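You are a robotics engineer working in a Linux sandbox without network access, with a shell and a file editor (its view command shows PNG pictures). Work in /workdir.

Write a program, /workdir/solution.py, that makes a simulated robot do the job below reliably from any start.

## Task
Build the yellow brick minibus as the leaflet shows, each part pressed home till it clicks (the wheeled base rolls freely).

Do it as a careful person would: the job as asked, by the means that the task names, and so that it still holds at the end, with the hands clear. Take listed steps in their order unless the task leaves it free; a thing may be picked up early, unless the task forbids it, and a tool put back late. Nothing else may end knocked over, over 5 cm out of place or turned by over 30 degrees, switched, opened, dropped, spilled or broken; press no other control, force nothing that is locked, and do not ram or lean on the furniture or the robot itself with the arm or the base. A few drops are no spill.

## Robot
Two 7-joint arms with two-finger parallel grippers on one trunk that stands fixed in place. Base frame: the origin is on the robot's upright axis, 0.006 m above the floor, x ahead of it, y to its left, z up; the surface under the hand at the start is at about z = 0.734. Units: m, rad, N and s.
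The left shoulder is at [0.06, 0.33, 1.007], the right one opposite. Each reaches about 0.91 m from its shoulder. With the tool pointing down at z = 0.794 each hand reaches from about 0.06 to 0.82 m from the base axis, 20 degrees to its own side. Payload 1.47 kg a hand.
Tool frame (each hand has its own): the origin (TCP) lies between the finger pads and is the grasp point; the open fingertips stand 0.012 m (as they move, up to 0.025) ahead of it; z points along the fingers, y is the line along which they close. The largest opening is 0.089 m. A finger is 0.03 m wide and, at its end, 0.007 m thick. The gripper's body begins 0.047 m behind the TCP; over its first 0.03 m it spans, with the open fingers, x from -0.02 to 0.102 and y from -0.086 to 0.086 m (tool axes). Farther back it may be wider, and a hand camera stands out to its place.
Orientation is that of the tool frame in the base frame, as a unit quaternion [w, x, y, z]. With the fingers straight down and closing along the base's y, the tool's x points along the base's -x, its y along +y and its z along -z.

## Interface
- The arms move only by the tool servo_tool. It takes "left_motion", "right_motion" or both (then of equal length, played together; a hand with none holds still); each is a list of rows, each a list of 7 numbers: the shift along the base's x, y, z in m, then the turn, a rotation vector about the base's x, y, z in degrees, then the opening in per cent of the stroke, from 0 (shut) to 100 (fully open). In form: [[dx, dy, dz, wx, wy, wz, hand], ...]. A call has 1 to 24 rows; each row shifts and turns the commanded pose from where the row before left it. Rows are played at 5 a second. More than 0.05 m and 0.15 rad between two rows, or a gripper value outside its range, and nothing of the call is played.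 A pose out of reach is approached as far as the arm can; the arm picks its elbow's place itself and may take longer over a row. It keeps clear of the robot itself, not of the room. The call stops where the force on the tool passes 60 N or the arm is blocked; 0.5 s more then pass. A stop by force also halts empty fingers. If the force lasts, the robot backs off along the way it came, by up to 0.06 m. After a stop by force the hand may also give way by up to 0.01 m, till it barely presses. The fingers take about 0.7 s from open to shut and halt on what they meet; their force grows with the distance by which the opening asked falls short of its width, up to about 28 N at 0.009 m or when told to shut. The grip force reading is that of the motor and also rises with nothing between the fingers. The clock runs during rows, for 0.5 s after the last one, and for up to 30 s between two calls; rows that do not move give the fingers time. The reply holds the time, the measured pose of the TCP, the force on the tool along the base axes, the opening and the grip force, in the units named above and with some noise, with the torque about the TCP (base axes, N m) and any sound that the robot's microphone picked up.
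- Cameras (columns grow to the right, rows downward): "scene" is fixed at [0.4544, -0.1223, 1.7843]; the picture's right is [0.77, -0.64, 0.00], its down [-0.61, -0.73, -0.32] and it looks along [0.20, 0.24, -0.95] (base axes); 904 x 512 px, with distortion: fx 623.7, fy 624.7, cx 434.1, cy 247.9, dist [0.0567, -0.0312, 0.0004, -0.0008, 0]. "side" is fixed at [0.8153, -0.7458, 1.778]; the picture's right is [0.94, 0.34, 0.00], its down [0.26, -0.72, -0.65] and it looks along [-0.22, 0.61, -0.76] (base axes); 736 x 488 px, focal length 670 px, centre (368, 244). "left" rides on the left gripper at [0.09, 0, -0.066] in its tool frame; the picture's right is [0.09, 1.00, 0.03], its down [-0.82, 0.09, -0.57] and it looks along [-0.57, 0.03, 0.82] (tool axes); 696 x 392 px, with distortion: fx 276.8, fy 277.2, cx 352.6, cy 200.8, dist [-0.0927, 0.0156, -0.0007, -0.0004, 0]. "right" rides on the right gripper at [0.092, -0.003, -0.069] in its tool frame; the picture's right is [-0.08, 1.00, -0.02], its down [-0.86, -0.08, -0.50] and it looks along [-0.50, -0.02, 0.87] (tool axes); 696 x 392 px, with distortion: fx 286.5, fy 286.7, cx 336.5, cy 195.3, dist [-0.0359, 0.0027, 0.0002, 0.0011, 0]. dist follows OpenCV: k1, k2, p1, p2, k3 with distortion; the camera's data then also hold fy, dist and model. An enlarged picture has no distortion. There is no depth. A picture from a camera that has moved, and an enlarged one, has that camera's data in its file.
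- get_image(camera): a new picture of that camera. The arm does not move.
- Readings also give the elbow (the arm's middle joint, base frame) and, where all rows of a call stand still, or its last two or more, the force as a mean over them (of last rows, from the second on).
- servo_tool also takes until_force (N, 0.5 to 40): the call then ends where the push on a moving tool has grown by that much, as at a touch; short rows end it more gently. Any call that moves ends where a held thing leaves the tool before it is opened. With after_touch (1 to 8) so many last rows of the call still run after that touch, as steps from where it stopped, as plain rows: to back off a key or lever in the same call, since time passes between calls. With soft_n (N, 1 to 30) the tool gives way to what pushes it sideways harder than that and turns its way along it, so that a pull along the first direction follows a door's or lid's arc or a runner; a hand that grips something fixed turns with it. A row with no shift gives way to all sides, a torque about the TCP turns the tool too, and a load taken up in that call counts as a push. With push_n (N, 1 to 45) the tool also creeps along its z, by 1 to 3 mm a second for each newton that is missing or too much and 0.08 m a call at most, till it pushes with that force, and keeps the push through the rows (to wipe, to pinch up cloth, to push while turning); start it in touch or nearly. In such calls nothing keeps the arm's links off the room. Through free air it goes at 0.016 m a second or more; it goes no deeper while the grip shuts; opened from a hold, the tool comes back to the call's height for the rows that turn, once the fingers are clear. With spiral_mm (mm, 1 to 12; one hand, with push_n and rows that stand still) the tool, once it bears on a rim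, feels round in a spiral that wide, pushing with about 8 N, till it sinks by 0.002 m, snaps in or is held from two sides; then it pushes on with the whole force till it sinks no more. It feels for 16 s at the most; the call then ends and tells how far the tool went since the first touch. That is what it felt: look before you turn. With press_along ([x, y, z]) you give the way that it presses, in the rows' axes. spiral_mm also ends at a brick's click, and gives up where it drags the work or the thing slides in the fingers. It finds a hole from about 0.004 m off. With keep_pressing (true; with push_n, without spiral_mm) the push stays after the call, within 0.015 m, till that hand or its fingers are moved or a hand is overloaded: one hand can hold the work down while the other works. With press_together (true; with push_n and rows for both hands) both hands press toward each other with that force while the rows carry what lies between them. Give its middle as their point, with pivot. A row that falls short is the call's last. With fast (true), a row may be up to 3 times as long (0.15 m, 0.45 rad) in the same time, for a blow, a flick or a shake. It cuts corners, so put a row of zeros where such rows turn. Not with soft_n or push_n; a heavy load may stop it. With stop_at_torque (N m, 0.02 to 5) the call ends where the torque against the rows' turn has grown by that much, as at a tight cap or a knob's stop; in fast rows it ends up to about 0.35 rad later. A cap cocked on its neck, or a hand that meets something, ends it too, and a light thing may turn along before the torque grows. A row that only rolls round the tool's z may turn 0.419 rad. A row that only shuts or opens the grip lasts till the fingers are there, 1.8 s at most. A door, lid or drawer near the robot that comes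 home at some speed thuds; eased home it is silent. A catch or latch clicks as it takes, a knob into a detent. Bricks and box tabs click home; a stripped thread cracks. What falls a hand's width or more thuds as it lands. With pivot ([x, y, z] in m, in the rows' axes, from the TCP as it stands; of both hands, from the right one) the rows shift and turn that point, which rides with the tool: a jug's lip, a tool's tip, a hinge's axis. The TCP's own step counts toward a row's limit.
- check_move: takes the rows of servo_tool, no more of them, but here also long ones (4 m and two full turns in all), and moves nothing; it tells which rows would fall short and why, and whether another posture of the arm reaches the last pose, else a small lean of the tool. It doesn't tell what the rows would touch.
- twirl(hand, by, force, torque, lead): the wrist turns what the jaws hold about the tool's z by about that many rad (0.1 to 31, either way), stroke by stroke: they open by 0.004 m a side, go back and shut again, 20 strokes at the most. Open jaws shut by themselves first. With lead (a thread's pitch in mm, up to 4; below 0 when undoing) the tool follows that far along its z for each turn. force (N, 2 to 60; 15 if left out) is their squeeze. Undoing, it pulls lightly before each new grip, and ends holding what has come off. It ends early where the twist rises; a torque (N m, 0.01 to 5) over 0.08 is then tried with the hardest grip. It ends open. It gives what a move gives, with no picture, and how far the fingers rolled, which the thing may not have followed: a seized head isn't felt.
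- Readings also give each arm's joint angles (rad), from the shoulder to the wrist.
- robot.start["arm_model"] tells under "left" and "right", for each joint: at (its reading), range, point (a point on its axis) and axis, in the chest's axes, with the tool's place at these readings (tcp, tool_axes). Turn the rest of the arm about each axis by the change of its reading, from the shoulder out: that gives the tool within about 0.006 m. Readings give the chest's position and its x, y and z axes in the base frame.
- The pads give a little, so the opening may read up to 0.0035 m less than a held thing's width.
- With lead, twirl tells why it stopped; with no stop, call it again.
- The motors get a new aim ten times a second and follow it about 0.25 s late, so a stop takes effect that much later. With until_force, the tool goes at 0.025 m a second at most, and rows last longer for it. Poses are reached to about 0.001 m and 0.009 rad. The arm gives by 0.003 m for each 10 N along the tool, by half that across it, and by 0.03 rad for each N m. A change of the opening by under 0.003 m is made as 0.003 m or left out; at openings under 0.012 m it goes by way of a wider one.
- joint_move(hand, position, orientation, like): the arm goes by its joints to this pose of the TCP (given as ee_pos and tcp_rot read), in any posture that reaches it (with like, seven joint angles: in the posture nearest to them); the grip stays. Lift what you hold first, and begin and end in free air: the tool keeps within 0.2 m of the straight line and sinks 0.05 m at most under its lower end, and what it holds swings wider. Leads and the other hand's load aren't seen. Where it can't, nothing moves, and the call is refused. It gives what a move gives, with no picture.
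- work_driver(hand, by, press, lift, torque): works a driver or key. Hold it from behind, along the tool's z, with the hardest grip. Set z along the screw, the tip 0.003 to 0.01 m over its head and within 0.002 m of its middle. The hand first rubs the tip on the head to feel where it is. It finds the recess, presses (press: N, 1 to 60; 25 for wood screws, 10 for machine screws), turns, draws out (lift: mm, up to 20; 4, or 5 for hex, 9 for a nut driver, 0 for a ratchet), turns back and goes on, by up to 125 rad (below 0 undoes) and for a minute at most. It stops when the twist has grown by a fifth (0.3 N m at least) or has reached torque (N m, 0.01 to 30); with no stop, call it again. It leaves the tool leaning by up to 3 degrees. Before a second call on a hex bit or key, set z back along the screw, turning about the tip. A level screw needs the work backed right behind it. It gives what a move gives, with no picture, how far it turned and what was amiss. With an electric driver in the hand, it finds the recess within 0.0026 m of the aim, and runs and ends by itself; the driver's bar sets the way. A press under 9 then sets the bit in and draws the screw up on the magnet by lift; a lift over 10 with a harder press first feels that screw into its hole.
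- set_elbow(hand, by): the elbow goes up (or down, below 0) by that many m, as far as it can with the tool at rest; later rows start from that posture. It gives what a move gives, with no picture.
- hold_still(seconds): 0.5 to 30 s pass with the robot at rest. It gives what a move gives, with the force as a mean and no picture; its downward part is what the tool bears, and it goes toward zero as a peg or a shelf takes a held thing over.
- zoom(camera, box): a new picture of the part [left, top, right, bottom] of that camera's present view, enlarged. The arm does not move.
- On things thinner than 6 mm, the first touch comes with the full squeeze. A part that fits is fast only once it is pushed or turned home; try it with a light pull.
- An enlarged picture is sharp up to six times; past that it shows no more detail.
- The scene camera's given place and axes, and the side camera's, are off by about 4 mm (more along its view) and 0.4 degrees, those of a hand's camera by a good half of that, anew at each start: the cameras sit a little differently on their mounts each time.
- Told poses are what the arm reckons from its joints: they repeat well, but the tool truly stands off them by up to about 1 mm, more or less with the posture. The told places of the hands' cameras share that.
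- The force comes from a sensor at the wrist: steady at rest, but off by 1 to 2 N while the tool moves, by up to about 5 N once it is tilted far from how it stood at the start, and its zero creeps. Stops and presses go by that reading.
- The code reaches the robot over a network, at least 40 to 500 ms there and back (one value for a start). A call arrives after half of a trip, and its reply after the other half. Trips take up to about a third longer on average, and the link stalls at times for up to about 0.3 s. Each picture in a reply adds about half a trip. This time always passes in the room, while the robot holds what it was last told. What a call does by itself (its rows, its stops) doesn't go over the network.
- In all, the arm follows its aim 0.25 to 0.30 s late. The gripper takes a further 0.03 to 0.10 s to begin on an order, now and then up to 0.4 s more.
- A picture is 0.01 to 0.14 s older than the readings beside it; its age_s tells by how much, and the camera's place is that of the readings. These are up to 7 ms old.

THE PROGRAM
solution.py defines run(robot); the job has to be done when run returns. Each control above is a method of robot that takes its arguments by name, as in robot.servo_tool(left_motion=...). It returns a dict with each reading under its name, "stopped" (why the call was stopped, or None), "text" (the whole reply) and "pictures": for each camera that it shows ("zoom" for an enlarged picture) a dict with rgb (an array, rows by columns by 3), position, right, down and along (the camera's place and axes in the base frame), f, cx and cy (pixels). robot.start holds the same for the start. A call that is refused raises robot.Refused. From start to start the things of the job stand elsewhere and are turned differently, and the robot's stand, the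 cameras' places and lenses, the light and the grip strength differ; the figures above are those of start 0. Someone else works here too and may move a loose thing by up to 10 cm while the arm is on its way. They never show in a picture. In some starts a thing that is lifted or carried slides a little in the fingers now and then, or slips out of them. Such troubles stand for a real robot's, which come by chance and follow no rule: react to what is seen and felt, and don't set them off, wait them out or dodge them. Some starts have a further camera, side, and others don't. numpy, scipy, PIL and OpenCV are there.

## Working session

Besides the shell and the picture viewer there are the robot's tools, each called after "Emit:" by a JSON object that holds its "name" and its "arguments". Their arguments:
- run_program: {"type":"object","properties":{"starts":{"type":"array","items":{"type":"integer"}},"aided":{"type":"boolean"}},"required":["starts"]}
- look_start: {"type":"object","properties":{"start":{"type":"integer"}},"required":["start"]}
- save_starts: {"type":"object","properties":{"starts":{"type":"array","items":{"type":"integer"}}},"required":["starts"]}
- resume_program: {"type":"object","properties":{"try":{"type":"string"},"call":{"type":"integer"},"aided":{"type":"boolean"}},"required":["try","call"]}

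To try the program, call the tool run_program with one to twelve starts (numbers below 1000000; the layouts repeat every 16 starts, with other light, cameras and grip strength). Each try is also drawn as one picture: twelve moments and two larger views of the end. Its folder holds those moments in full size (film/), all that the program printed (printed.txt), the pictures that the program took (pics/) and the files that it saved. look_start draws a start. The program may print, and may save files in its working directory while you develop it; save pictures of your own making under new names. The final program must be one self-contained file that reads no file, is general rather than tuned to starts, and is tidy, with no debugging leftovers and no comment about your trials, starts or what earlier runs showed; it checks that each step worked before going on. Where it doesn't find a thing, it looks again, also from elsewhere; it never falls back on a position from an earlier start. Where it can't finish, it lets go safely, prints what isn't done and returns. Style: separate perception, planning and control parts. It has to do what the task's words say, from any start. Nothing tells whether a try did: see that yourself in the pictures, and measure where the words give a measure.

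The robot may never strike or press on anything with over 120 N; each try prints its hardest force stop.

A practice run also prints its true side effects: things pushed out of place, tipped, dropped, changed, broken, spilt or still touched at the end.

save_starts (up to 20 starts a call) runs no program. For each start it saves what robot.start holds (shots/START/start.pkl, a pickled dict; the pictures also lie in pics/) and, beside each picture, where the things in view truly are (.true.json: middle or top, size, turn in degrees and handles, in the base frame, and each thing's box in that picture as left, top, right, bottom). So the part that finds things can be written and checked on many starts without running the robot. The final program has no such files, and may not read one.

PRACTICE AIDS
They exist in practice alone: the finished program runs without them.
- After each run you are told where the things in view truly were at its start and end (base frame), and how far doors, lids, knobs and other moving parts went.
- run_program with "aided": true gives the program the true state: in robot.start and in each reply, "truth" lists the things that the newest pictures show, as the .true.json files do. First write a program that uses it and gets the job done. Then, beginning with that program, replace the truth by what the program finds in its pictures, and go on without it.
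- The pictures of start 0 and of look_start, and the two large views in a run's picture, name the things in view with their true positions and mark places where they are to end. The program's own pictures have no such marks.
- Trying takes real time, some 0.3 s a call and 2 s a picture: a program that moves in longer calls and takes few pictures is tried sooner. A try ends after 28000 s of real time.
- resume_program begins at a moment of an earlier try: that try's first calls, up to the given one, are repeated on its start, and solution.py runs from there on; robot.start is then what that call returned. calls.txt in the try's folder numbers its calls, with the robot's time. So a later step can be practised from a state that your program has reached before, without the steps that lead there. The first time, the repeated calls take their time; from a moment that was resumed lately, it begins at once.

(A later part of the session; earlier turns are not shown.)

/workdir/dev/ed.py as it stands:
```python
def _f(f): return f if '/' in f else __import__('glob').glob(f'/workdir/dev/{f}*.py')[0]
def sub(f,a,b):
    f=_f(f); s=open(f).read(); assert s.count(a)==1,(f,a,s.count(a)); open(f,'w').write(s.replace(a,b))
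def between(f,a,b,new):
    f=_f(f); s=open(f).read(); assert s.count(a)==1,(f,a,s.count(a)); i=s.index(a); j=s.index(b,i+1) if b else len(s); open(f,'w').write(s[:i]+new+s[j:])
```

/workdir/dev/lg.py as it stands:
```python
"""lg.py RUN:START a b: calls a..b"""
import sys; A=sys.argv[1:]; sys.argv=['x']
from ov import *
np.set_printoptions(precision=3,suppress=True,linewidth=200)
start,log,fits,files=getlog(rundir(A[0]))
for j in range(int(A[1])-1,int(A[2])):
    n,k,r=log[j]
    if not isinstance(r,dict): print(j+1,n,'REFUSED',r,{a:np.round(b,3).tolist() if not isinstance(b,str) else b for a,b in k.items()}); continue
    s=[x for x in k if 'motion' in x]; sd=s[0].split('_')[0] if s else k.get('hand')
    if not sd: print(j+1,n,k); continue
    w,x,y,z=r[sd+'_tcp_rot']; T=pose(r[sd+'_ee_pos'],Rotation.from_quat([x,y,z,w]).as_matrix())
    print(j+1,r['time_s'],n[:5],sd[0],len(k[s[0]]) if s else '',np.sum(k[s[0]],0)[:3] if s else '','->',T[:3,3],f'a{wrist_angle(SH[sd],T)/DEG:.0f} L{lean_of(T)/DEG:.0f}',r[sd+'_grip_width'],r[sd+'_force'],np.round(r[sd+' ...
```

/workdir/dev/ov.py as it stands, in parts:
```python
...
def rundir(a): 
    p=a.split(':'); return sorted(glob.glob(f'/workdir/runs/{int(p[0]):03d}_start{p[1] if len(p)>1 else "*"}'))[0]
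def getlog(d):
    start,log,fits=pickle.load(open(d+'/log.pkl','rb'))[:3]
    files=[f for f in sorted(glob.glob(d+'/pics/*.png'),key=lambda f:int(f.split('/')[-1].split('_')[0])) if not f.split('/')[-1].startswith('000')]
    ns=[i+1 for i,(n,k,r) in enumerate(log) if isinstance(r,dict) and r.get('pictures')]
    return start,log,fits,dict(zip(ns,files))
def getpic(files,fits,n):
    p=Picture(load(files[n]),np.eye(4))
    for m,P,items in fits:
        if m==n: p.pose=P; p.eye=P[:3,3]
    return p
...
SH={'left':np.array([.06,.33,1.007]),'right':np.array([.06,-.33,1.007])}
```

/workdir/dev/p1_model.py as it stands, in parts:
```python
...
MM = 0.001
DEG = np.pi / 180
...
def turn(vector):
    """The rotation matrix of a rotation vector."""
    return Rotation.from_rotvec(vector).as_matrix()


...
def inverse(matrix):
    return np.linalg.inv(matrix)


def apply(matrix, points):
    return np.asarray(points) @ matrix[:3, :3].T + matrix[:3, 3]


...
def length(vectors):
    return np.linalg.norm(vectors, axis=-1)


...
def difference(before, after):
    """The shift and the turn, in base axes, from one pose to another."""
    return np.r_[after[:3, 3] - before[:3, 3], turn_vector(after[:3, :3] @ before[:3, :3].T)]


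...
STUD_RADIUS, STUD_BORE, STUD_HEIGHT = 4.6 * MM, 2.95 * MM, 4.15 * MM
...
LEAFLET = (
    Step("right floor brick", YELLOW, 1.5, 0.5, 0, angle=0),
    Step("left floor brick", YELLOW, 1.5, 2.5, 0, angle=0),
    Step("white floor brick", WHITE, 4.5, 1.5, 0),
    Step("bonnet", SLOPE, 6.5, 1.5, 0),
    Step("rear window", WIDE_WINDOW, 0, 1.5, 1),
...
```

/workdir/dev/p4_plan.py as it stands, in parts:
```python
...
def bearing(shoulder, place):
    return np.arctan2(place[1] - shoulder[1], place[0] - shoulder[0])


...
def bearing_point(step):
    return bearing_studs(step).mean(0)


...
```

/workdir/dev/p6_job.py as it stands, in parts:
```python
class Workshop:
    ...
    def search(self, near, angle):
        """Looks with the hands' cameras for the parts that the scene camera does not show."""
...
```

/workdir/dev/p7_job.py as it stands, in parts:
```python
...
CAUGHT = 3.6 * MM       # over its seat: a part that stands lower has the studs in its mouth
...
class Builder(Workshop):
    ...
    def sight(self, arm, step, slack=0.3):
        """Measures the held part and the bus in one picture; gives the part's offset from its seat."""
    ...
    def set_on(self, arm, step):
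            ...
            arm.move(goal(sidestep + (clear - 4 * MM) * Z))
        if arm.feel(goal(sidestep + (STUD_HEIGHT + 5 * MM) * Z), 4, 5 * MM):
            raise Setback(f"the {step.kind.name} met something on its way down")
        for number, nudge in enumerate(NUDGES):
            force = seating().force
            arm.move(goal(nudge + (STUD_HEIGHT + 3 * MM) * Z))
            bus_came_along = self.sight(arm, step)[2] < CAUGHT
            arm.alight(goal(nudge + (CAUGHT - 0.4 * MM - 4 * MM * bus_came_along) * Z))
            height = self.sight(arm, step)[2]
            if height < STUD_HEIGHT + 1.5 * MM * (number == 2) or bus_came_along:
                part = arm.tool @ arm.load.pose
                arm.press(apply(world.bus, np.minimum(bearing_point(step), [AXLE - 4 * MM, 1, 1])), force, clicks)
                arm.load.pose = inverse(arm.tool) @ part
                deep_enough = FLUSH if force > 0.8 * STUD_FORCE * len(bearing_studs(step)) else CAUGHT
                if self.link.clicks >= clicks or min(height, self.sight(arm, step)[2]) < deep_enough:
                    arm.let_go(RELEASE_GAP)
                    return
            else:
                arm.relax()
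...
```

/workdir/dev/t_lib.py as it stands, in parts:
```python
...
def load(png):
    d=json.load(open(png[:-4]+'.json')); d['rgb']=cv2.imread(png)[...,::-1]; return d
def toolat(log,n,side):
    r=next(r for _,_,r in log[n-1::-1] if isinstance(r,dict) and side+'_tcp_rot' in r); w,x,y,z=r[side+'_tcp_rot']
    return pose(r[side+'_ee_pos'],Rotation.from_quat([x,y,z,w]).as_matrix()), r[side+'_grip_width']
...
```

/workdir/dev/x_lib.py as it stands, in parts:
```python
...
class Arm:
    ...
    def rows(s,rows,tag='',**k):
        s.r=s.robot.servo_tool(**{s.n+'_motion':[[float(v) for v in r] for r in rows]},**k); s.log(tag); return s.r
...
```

```bash
cd /workdir && awk '$1>=180 && $1<=245' runs/028_start65/printed.txt | grep -v "press \[" | cut -c1-170; cd dev; python3 lg.py 28:65 190 202 | cut -c1-200
```

```text
181   324   detect ['yellow br 0.77', 'yellow br 0.75']
181   324   close 0.60 [ 1.64 -1.36 -0.03][-0.  -0.  -0.5] up [ 0. -0.  1.]
181   324   pick left cost 1.8 direct True w 32 open 50 at [601.6 304.6 762.7] h41.2 t0.0 grasp [ 0.   0.  27.4] h-90.0 t0.0
185   333   took w 31.6 err [ 0.73  0.14 -0.3 ][0.3  0.11 0.09] F [0. 0. 0.]
188   338   sight q 0.70 0.74 off [-0.47 -0.15 58.12][ 0.1 -0.3 -0.2] dheld [ 0.18 -0.31 -0.5 ][0.1 0.2 0.3] bus [449.6  -6.5 767. ] h-90.9 t0.4 F [ 0.1 -0.1  0. ]
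191   342   sight q 0.67 0.64 off [-0.07  0.29  7.87][-0.2  0.3  0.2] dheld [-0.13  0.11  0.93][ 0.   0.3 -0. ] bus [449.2  -6.7 766.4] h-90.9 t0.3 F [-0.2  0.   0.2]
193   344   sight q 0.66 0.65 off [0.22 0.77 4.03][ 0.5 -0.1 -0.4] dheld [ 0.18  0.24 -0.9 ][0.  0.  0.1] bus [449.4  -6.6 767. ] h-90.9 t0.3 F [ 0.2 -0.2  4.6]
193   344   PRESS 14.0
197   348   sight q 0.66 0.64 off [0.25 0.86 4.  ][ 0.6  0.  -0.5] dheld [0.09 0.16 0.05][0.1 0.1 0.1] bus [449.4  -6.7 767. ] h-90.9 t0.3 F [0.  0.1 2.3]
199   349   sight q 0.67 0.65 off [-0.26 -0.4   6.07][0. 0. 0.] dheld [-0.04  0.01  0.09][ 0.  -0.1 -0.1] bus [449.6  -6.4 766.7] h-90.9 t0.3 F [0.4 0.2 0. ]
201   351   sight q 0.69 0.65 off [-0.22  0.64  3.96][ 0.2 -0.1  0.2] dheld [-0.07 -0.29  0.14][ 0.   0.1 -0. ] bus [449.3  -6.7 766.6] h-90.9 t0.3 F [0.4 0.  3. ]
201   351   PRESS 14.0
205   354   sight q 0.67 0.64 off [-0.21  0.57  3.95][ 0.2 -0.1  0.1] dheld [-0.02  0.44  0.03][ 0.  -0.1  0. ] bus [449.4  -7.1 766.6] h-90.9 t0.3 F [-0.3 -0.3  0.3]
207   356   sight q 0.68 0.64 off [0.68 0.44 7.24][ 0.2 -0.1 -0. ] dheld [-0.14  0.25 -0.21][0.1 0.  0.2] bus [449.5  -7.3 766.9] h-90.9 t0.4 F [-0.4  0.  -0.4]
209   357   sight q 0.67 0.66 off [-0.79  0.09  3.92][ 0.3 -0.2  0.1] dheld [-0.08  0.06  0.15][ 0.   0.  -0.1] bus [449.4  -8.2 766.8] h-90.9 t0.4 F [0.2 0.  3.6]
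209   357   PRESS 14.0
213   361   sight q 0.68 0.65 off [-0.78 -0.14  3.8 ][ 0.4 -0.8  0.1] dheld [-0.32 -0.74  0.3 ][-0.6  0.  -0.1] bus [449.3  -7.7 766.6] h-90.9 t0.3 F [0.1 0.  1. ]
215   363   sight q 0.68 0.65 off [ 0.46 -0.29  7.28][-0.4  0.3  0. ] dheld [-0.03  0.17 -0.04][ 0.1 -0.4  0.2] bus [449.6  -7.7 766.9] h-90.9 t0.3 F [ 0.2 -0.1  0.6]
217   364   sight q 0.69 0.66 off [1.34 0.52 3.98][ 0.6 -0.2  0.1] dheld [-0.13 -0.24 -0.04][ 0.   0.4 -0.2] bus [449.4  -6.8 766.8] h-90.9 t0.3 F [0.4 0.  2.8]
217   364   PRESS 14.0
221   368   sight q 0.68 0.65 off [1.28 0.3  3.91][0.4 0.1 0. ] dheld [-0.07  0.04 -0.04][ 0.2 -0.3  0. ] bus [449.4  -6.8 766.9] h-90.9 t0.3 F [0.1 0.3 0.4]
223   370   sight q 0.67 0.64 off [0.66 0.18 7.35][-0.2 -0.  -0.5] dheld [-0.44  0.54  0.02][ 0.  -0.1  0.1] bus [449.4  -6.9 766.8] h-90.9 t0.3 F [ 0.  -0.1 -0.2]
225   371   sight q 0.67 0.64 off [-0.35  1.01  3.91][ 0.4 -0.1  0. ] dheld [ 0.59 -0.23 -0.03][-0.   0.3  0. ] bus [449.5  -7.9 766.9] h-90.9 t0.3 F [-1.8  0.   5.6]
225   371   PRESS 14.0
229   375   sight q 0.69 0.65 off [-0.34  1.05  3.92][ 0.3 -0.1  0.2] dheld [ 0.17 -0.51  0.22][ 0.  -0.1 -0.2] bus [449.6  -7.4 766.7] h-90.9 t0.4 F [-0.2  0.   2.4]
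231   376   sight q 0.68 0.65 off [-0.2  -0.09  5.87][ 0.1 -0.   0.2] dheld [ 0.37  0.11 -0.18][ 0.1 -0.2 -0.1] bus [449.5  -7.2 766.7] h-90.9 t0.3 F [-0.1  0.  -0.1]
233   378   sight q 0.68 0.66 off [-1.09  0.26  3.94][ 0.2 -0.2  0.1] dheld [-0.37  0.09  0.14][-0.1  0.1  0.1] bus [449.3  -8.3 766.8] h-90.9 t0.3 F [-1.   0.   3.8]
233   378   PRESS 14.0
237   382   sight q 0.68 0.65 off [-1.15  0.29  4.88][ 0.3 -0.4  0.2] dheld [-0.08 -0.44 -0.97][-0.2  0.  -0.1] bus [449.2  -8.  766.8] h-90.9 t0.3 F [0.1 0.  0. ]
239   383   sight q 0.67 0.65 off [ 0.63 -0.97  7.01][-0.3  0.1  0.1] dheld [0.09 0.03 0.2 ][ 0.  -0.2  0.1] bus [449.4  -8.1 766.8] h-90.9 t0.3 F [0.3 0.2 0.1]
241   385   sight q 0.67 0.65 off [-0.03 -0.37  2.72][ 0.4  0.  -0. ] dheld [-0.39  0.05  0.39][-0.1  0.1 -0. ] bus [449.4  -7.7 766.6] h-91.1 t0.3 F [ 1.  -0.2  2.5]
241   385   PRESS 14.0
242   386    ! ['heard: click'] None
190 342.2 servo l 1 [-0.     0.    -0.002] -> [0.426 0.009 0.846] a41 L-0 0.0316 [0.1, -0.1, -0.2]   
191 zoom {'camera': 'left', 'box': [269, 147, 453, 346]}
192 343.9 servo l 3 [-0.001  0.001 -0.007] -> [0.426 0.009 0.842] a40 L0 0.0316 [0.3, -0.3, 4.4]   
193 zoom {'camera': 'left', 'box': [267, 151, 454, 344]}
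194 345.3 servo l 1 [-0.001  0.001 -0.004] -> [0.426 0.009 0.842] a40 L0 0.0316 [-0.1, 0.1, 10.8]   
195 346.2 servo l 1 [-0.001  0.001 -0.002] -> [0.426 0.009 0.842] a40 L0 0.0316 [0.0, 0.0, 13.0]   
196 347.6 servo l 3 [ 0.003 -0.002  0.008] -> [0.426 0.009 0.842] a40 L1 0.0316 [0.1, 0.0, 2.1]   
197 zoom {'camera': 'left', 'box': [266, 151, 454, 346]}
198 348.9 servo l 1 [-0.     0.     0.003] -> [0.426 0.01  0.844] a41 L0 0.0316 [0.5, 0.1, -0.2]   
199 zoom {'camera': 'left', 'box': [269, 147, 455, 346]}
200 350.7 servo l 3 [-0.     0.    -0.005] -> [0.426 0.01  0.842] a41 L0 0.0316 [0.9, 0.1, 2.8]   
201 zoom {'camera': 'left', 'box': [267, 151, 455, 345]}
202 352.0 servo l 1 [-0.001  0.001 -0.004] -> [0.426 0.01  0.842] a41 L0 0.0316 [0.5, 0.1, 9.1]   
```

```bash
cd /workdir/dev && cat > s3.py <<'E'
import sys; A=sys.argv[1:]; sys.argv=['x']
from ov import *
import re
np.set_printoptions(precision=2,suppress=True,linewidth=220)
out=[]
for r in A[0].split(','):
  for d in sorted(glob.glob(f'/workdir/runs/{int(r):03d}_start*')):
    start,log,fits,files=getlog(d); S={}; step=0
    for l in open(d+'/printed.txt'):
        m=re.search(r'STEP (\d+)',l)
        if m: step=int(m[1])
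        if 'sight' in l: S[int(l.split()[0])]=(step,np.array(re.search(r'off \[([^\]]*)\]\[([^\]]*)\]',l).expand(r'\1 \2').split(),float))
    for i,(name,k,rep) in enumerate(log):
        if k.get('until_force')==8 and i in S and i+2 in S:
            key=[x for x in k if 'motion' in x][0]; side=key.split('_')[0]; rows=np.array(k[key])[:,:6]*[1,1,1,DEG,DEG,DEG]
            T0,T1=toolat(log,i,side)[0],toolat(log,i+2,side)[0]; step=LEAFLET[S[i][0]]
            bus=[it[1] for m,P,items in fits if m==i for it in items if not isinstance(it[0],str)][-1]
            foot=apply(bus,bearing_point(step)+7*MM*Z); lev=foot-T0[:3,3]; R=bus[:3,:3]
            cmd=rows[:2].sum(0); df=difference(T0,T1); e=df-cmd; ef=e[:3]+np.cross(e[3:],lev)
            outw=turn(Z*bearing(SH[side],foot)); prev=np.array(log[i-2][1].get(key,[[0]*7]))[-1,:3]
            out.append(dict(id=d.split('/')[-1][1:3]+d.split('start')[-1],n=i+1,step=S[i][0],e=e[:3]@outw/MM,er=e[3:]@outw/DEG,ef=ef@outw/MM,
               vis=(R@(S[i+2][1][:3]-S[i][1][:3])*MM-(df[:3]+np.cross(df[3:],lev)))@outw/MM,after=R@S[i+2][1][:3]@outw,prev=length(prev)/MM,cmd=cmd[:3]@outw/MM,side=side,stop=bool(rep['stopped'])))
pickle.dump(out,open('/tmp/al.pkl','wb'))
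for name,sel in (('all',out),('small',[o for o in out if o['step'] in(5,6)]),('miss',[o for o in out if o['after'][2]>3.75]),('prev<2.1',[o for o in out if o['prev']<2.1]),('prev>2.1',[o for o in out if o['prev']>2.1]),('left',[o for o in out if o['side']=='left']),('right',[o for o in out if o['side']=='right'])):
    print(name,len(sel))
    for k in ('e','er','ef','vis','after'): v=np.array([o[k] for o in sel]); print('   ',k,v.mean(0),v.std(0),end='')
    print()
for o in out:
    if o['after'][2]>3.75 and o['step'] in (5,6): print(o['id'],o['n'],o['side'][0],'prev',round(o['prev'],1),'cmd',o['cmd'],'e',o['e'],'er',o['er'],'ef',o['ef'][:2],'vis',o['vis'],'after',o['after'])
E
python3 s3.py 27,28
```

```text
all 195
    e [ 0.01 -0.05  0.12] [0.47 0.46 0.54]    er [-0.01 -0.09 -0.02] [0.2  0.2  0.18]    ef [ 0.05 -0.05  0.12] [0.49 0.47 0.54]    vis [-0.02  0.05  0.08] [0.41 0.47 0.49]    after [ 0.02 -0.    3.35] [0.38 0.38 0.51]
small 43
    e [ 0.02 -0.12 -0.04] [0.47 0.42 0.63]    er [-0.02 -0.07 -0.09] [0.17 0.22 0.16]    ef [ 0.07 -0.13 -0.04] [0.49 0.44 0.62]    vis [-0.02  0.13 -0.  ] [0.4  0.45 0.23]    after [ 0.04 -0.01  3.15] [0.46 0.49 0.61]
miss 45
    e [0.32 0.01 0.78] [0.56 0.54 0.38]    er [ 0.   -0.16 -0.04] [0.19 0.18 0.19]    ef [0.41 0.01 0.78] [0.56 0.52 0.38]    vis [-0.13  0.05  0.08] [0.45 0.54 0.27]    after [0.28 0.06 4.05] [0.6  0.6  0.21]
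prev<2.1 62
    e [ 0.01 -0.12  0.09] [0.5  0.42 0.6 ]    er [ 0.02 -0.08 -0.03] [0.21 0.2  0.19]    ef [ 0.05 -0.11  0.09] [0.53 0.43 0.6 ]    vis [-0.05  0.17  0.03] [0.4  0.48 0.27]    after [0.   0.05 3.32] [0.44 0.35 0.56]
prev>2.1 133
    e [ 0.01 -0.01  0.13] [0.46 0.48 0.51]    er [-0.02 -0.1  -0.01] [0.19 0.2  0.17]    ef [ 0.05 -0.02  0.13] [0.46 0.48 0.51]    vis [-0.01 -0.    0.1 ] [0.41 0.46 0.57]    after [ 0.03 -0.03  3.37] [0.35 0.39 0.49]
left 109
    e [ 0.01 -0.07  0.13] [0.45 0.45 0.55]    er [ 0.01 -0.11 -0.03] [0.21 0.19 0.18]    ef [ 0.07 -0.07  0.13] [0.49 0.46 0.55]    vis [-0.02  0.07  0.1 ] [0.41 0.43 0.61]    after [0.05 0.   3.35] [0.4  0.37 0.51]
right 86
    e [ 0.   -0.01  0.1 ] [0.5  0.48 0.52]    er [-0.03 -0.06 -0.01] [0.18 0.21 0.17]    ef [ 0.03 -0.03  0.1 ] [0.49 0.48 0.52]    vis [-0.04  0.02  0.05] [0.4  0.52 0.27]    after [-0.01 -0.01  3.35] [0.36 0.39 0.52]
2753 245 r prev 1.8 cmd [-0.33 -0.97 -4.66] e [ 0.27 -0.3   0.66] er [-0.11  0.   -0.17] ef [ 0.26 -0.39] vis [-0.33 -0.59 -0.06] after [-0.07 -0.99  3.81]
2755 297 r prev 2.3 cmd [ 0.42 -0.56 -3.57] e [ 0.95 -0.18  0.67] er [-0.04 -0.2  -0.01] ef [ 1.08 -0.2 ] vis [-0.57 -0.71  0.03] after [ 0.5  -0.92  3.89]
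2757 219 r prev 2.1 cmd [ 0.31  0.09 -3.57] e [-0.29 -0.23  0.77] er [ 0.08 -0.07  0.02] ef [-0.25 -0.18] vis [ 0.51  0.84 -0.07] after [0.27 0.67 3.9 ]
2757 250 l prev 1.8 cmd [ 0.63 -0.39 -2.17] e [ 0.75 -0.25  0.97] er [ 0.15  0.01 -0.2 ] ef [ 0.73 -0.16] vis [-0.04  0.04 -0.15] after [ 0.67 -0.12  4.01]
2760 296 l prev 2.3 cmd [-1.06  0.94 -4.04] e [-0.16  0.9   0.54] er [ 0.02 -0.21 -0.47] ef [0.01 0.93] vis [-0.05  0.16  0.18] after [-0.04  1.08  3.91]
2760 304 l prev 3.4 cmd [ 0.1  -0.7  -2.62] e [-0.   -0.38  1.02] er [ 0.06  0.12 -0.08] ef [-0.1  -0.33] vis [ 0.16 -0.75 -0.41] after [ 0.07 -1.08  3.82]
2861 209 l prev 2.8 cmd [ 0.72  0.14 -2.99] e [ 0.7  -0.23  0.39] er [-0.12 -0.04 -0.01] ef [ 0.72 -0.29] vis [ 0.38 -0.09  0.22] after [ 1.1  -0.38  3.81]
2863 206 r prev 2.3 cmd [ 0.71 -0.71 -3.88] e [ 1.36 -0.6   0.88] er [-0.06  0.29 -0.26] ef [ 1.2  -0.64] vis [ 0.05  0.03 -0.05] after [ 1.24 -0.6   4.02]
2865 192 l prev 1.9 cmd [-0.43 -0.1  -4.67] e [0.09 0.33 0.47] er [ 0.25 -0.49 -0.23] ef [0.51 0.55] vis [ 0.22 -0.22  0.38] after [0.72 0.31 4.03]
2865 200 l prev 3.2 cmd [ 0.49  0.09 -2.87] e [0.44 0.06 0.77] er [ 0.01 -0.17  0.14] ef [0.57 0.06] vis [-0.23  0.51 -0.  ] after [0.33 0.56 3.96]
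2865 208 l prev 3.2 cmd [-0.63  0.29 -4.05] e [-0.13 -0.03  0.75] er [ 0.04 -0.32 -0.04] ef [0.13 0.  ] vis [-0.58  0.66 -0.02] after [-0.46  0.64  3.92]
2865 216 l prev 3.9 cmd [-0.06  0.07 -4.08] e [0.   0.15 0.58] er [ 0.   -0.27 -0.08] ef [0.22 0.15] vis [ 0.66 -0.37  0.21] after [ 1.25 -0.7   3.98]
2865 224 l prev 3.5 cmd [-0.22  0.69 -4.14] e [ 0.35 -0.84  0.74] er [ 0.09 -0.12  0.05] ef [ 0.44 -0.77] vis [-0.36  1.3  -0.03] after [0.53 0.9  3.92]
2865 232 l prev 3.3 cmd [-0.11  0.44 -2.66] e [ 0.63 -0.12  0.96] er [-0.01 -0.17  0.16] ef [ 0.76 -0.13] vis [-0.88  0.66 -0.23] after [-0.52  0.98  3.94]
2866 341 l prev 2.7 cmd [ 0.18  0.91 -3.39] e [0.3  1.17 0.59] er [-0.22 -0.1  -0.02] ef [0.36 1.05] vis [-0.01 -0.23  0.3 ] after [0.33 0.81 4.07]
```

```bash
cd /workdir/dev && cat > s4.py <<'E'
import sys; A=sys.argv[1:]; sys.argv=['x']
from ov import *
np.set_printoptions(precision=2,suppress=True,linewidth=220)
d=rundir(A[0]); start,log,fits,files=getlog(d); st=pickle.load(open(d+'/log.pkl','rb'))[3]; st=st[min(st)]
print([k for k in log[int(A[1])-1][2]])
P0=None
for n in range(int(A[1]),int(A[2])):
    name,k,rep=log[n-1]
    if name=='zoom':
        side=k['camera']; p=getpic(files,fits,n); T=toolat(log,n-1,side)[0]; Tp=p.told@inverse(st['arms'][side][3])
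        its=[it for m,P,items in fits if m==n for it in items]
        if P0 is None: P0=(T,its[0][1],its[1][1])
        print(n,'age',rep['pictures']['zoom'].get('age_s'),'tool',(difference(P0[0],T)/U),'pic-tool',(difference(T,Tp)/U)[:3],'part',(difference(P0[1],its[0][1])/U)[:3],'bus',(difference(P0[2],its[1][1])/U)[:3])
    else: print(n,'   ',np.array([v for x,v in k.items() if 'motion' in x][0])[:,:3].sum(0)*1000)
E
python3 s4.py 28:65 191 243
```

```text
['stopped', 'text', '1.93 times; it has an f, cx and cy of its own', 'pictures']
191 age 0.054 tool [0. 0. 0. 0. 0. 0.] pic-tool [ 0.46  0.36 -0.88] part [0. 0. 0.] bus [0. 0. 0.]
192     [-0.99  0.74 -6.57]
193 age 0.042 tool [-0.1   0.4  -4.2  -0.46 -0.68 -0.46] pic-tool [0.59 0.11 0.02] part [ 0.41 -0.07 -3.31] bus [0.19 0.07 0.56]
194     [-1.18  1.02 -4.  ]
195     [-0.72  0.72 -1.8 ]
196     [ 2.79 -2.18  8.17]
197 age 0.05 tool [-0.1   0.2  -4.2  -0.46 -0.8  -0.58] pic-tool [ 0.68  0.15 -0.  ] part [ 0.5  -0.23 -3.35] bus [ 0.21 -0.03  0.54]
198     [-0.4   0.26  3.14]
199 age 0.053 tool [-0.8   1.   -2.3  -0.46 -0.34 -0.12] pic-tool [ 0.65  0.12 -0.15] part [-0.46  0.56 -1.53] bus [0.33 0.23 0.3 ]
200     [-0.17  0.27 -4.77]
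201 age 0.03 tool [ 0.    0.5  -4.4  -0.57 -0.46 -0.  ] pic-tool [ 0.6   0.41 -0.25] part [ 0.32  0.29 -3.78] bus [ 0.12 -0.02  0.16]
202     [-1.1   1.11 -4.  ]
203     [-0.82  0.5  -2.82]
204     [ 2.79 -2.68  9.49]
205 age 0.048 tool [ 0.    0.2  -4.4  -0.46 -0.46 -0.  ] pic-tool [ 0.57  0.26 -0.3 ] part [ 0.3  -0.15 -3.81] bus [ 0.13 -0.44  0.13]
206     [-0.44 -0.25  3.19]
207 age 0.051 tool [ 0.1  -0.6  -1.   -0.57 -0.46 -0.  ] pic-tool [ 0.42 -0.07 -0.08] part [ 0.25 -1.25 -0.2 ] bus [ 0.27 -0.65  0.46]
208     [-0.88  1.16 -5.95]
209 age 0.025 tool [-0.3   0.1  -4.3  -0.69 -0.57 -0.  ] pic-tool [ 0.35 -0.1  -0.23] part [-0.18 -0.67 -3.65] bus [ 0.21 -1.59  0.35]
210     [-1.18  1.11 -4.  ]
211     [-0.88  0.59 -2.7 ]
212     [ 2.54 -2.06  9.05]
213 age 0.043 tool [-0.8   0.8  -4.6  -0.92 -0.57 -0.  ] pic-tool [ 0.55  0.11 -0.32] part [-0.49  0.07 -3.95] bus [ 0.12 -1.02  0.15]
214     [ 0.4  -2.    3.35]
215 age 0.049 tool [-0.3  -1.1  -0.8  -0.   -0.23  0.11] pic-tool [ 0.5  -0.11 -0.43] part [-0.18 -1.56 -0.11] bus [ 0.34 -1.09  0.5 ]
216     [-0.6   0.62 -5.98]
217 age 0.026 tool [-0.2  -0.9  -4.3  -0.46 -0.8  -0.  ] pic-tool [ 0.39  0.19 -0.26] part [ 0.07 -1.34 -3.58] bus [ 0.13 -0.12  0.34]
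218     [-1.09  1.11 -4.  ]
219     [-0.71  1.4  -2.52]
220     [ 2.4  -3.43  8.8 ]
221 age 0.038 tool [-0.3  -1.5  -4.4  -0.35 -0.69 -0.  ] pic-tool [ 0.55  0.67 -0.15] part [-0.01 -1.37 -3.54] bus [ 0.16 -0.14  0.44]
222     [0.59 1.31 3.24]
223 age 0.029 tool [ 0.4  -0.4  -1.   -0.46 -0.23 -0.46] pic-tool [ 0.06  0.1  -0.23] part [ 0.03 -0.86 -0.15] bus [ 0.18 -0.27  0.4 ]
224     [-0.31  1.19 -6.04]
225 age 0.044 tool [ 0.4  -0.6  -4.4  -0.46 -0.57  0.11] pic-tool [ 0.63  0.36 -0.15] part [ 0.78 -0.85 -3.52] bus [ 0.27 -1.28  0.46]
226     [-2.02  1.11 -4.  ]
227     [-0.48  0.51 -2.1 ]
228     [ 3.01 -2.41  8.54]
229 age 0.035 tool [ 0.6  -0.1  -4.6  -0.46 -0.57  0.23] pic-tool [ 0.62  0.35 -0.19] part [ 0.96 -0.33 -3.74] bus [ 0.38 -0.74  0.24]
230     [-0.84  0.21  3.22]
231 age 0.048 tool [-1.    0.1  -2.8  -0.46 -0.57  0.11] pic-tool [ 0.98  0.21 -0.05] part [-0.27 -0.24 -1.76] bus [ 0.23 -0.51  0.28]
232     [-0.39  0.93 -4.56]
233 age 0.039 tool [-0.4   0.   -4.5  -0.58 -0.57  0.11] pic-tool [ 0.54  0.16 -0.21] part [-0.04 -0.48 -3.6 ] bus [ 0.12 -1.69  0.35]
234     [-1.68  1.11 -4.  ]
235     [-1.2   0.71 -3.06]
236     [ 3.68 -2.64  9.82]
237 age 0.043 tool [-0.4   0.3  -3.8  -0.8  -0.57  0.11] pic-tool [0.49 0.41 0.04] part [-0.13 -0.03 -2.63] bus [ 0.02 -1.38  0.37]
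238     [-0.69 -1.48  2.25]
239 age 0.042 tool [-1.2  -1.9  -1.5  -0.34 -0.11  0.11] pic-tool [ 0.53  0.36 -0.24] part [-1.06 -2.05 -0.53] bus [ 0.16 -1.46  0.35]
240     [-0.48  1.23 -5.71]
241 age 0.033 tool [-0.7  -0.7  -5.6  -0.35 -0.8  -0.23] pic-tool [ 0.21  0.35 -0.53] part [-0.61 -0.9  -5.03] bus [ 0.18 -1.09  0.15]
242     [-0.84  1.03 -4.  ]
```

```bash
cd /workdir/dev && python3 - <<'E'
from ed import *
sub('p7','''            height = self.sight(arm, step)[2]
            if height < STUD_HEIGHT + 1.5 * MM * (number == 2) or bus_came_along:
''','''            *aside, height = self.sight(arm, step)[:3]
            in_line = length(aside) < (0.58 + 0.12 * number) * MM and height < STUD_HEIGHT + 0.3 * MM * number
            if in_line or height < CAUGHT - 0.6 * MM or bus_came_along:
''')
E
python3 farmset.py | grep -v flat
```

```text
21:74 white brick [0.431, 0.058, 0.797] 36 59 ASKEW
21:104 orange round brick [0.562, -0.266, 0.769] -2 33 ASKEW
34:270 small window [0.441, 0.065, 0.817] 55 87 ASKEW
34:287 orange round brick [0.698, -0.189, 0.766] -4 35 ASKEW
34:317 yellow brick [0.507, 0.349, 0.77] -2 42 ASKEW
39:238 small window [0.448, 0.041, 0.807] 55 70 ASKEW
39:268 orange round brick [0.497, -0.136, 0.763] -6 37 ASKEW
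39:284 white brick [0.625, 0.35, 0.775] -1 54 ASKEW
46:170 small window [0.463, 0.016, 0.815] 55 98 ASKEW
46:187 wide window [0.445, 0.057, 0.815] 51 101 ASKEW
46:204 white brick [0.596, -0.271, 0.761] 0 35 ASKEW
46:235 none
46:253 yellow brick [0.61, -0.144, 0.778] 23 46 ASKEW
49:123 orange round brick [0.462, -0.01, 0.786] 31 62 ASKEW
49:197 small window [0.569, 0.381, 0.788] 23 65 ASKEW
52:70 wide window [0.474, -0.018, 0.8] 36 78 ASKEW
52:84 small window [0.491, -0.008, 0.8] 36 78 ASKEW
52:115 yellow slope [0.652, 0.3, 0.753] -13 25 ASKEW
52:147 yellow brick [0.656, -0.255, 0.782] 23 46 ASKEW
```

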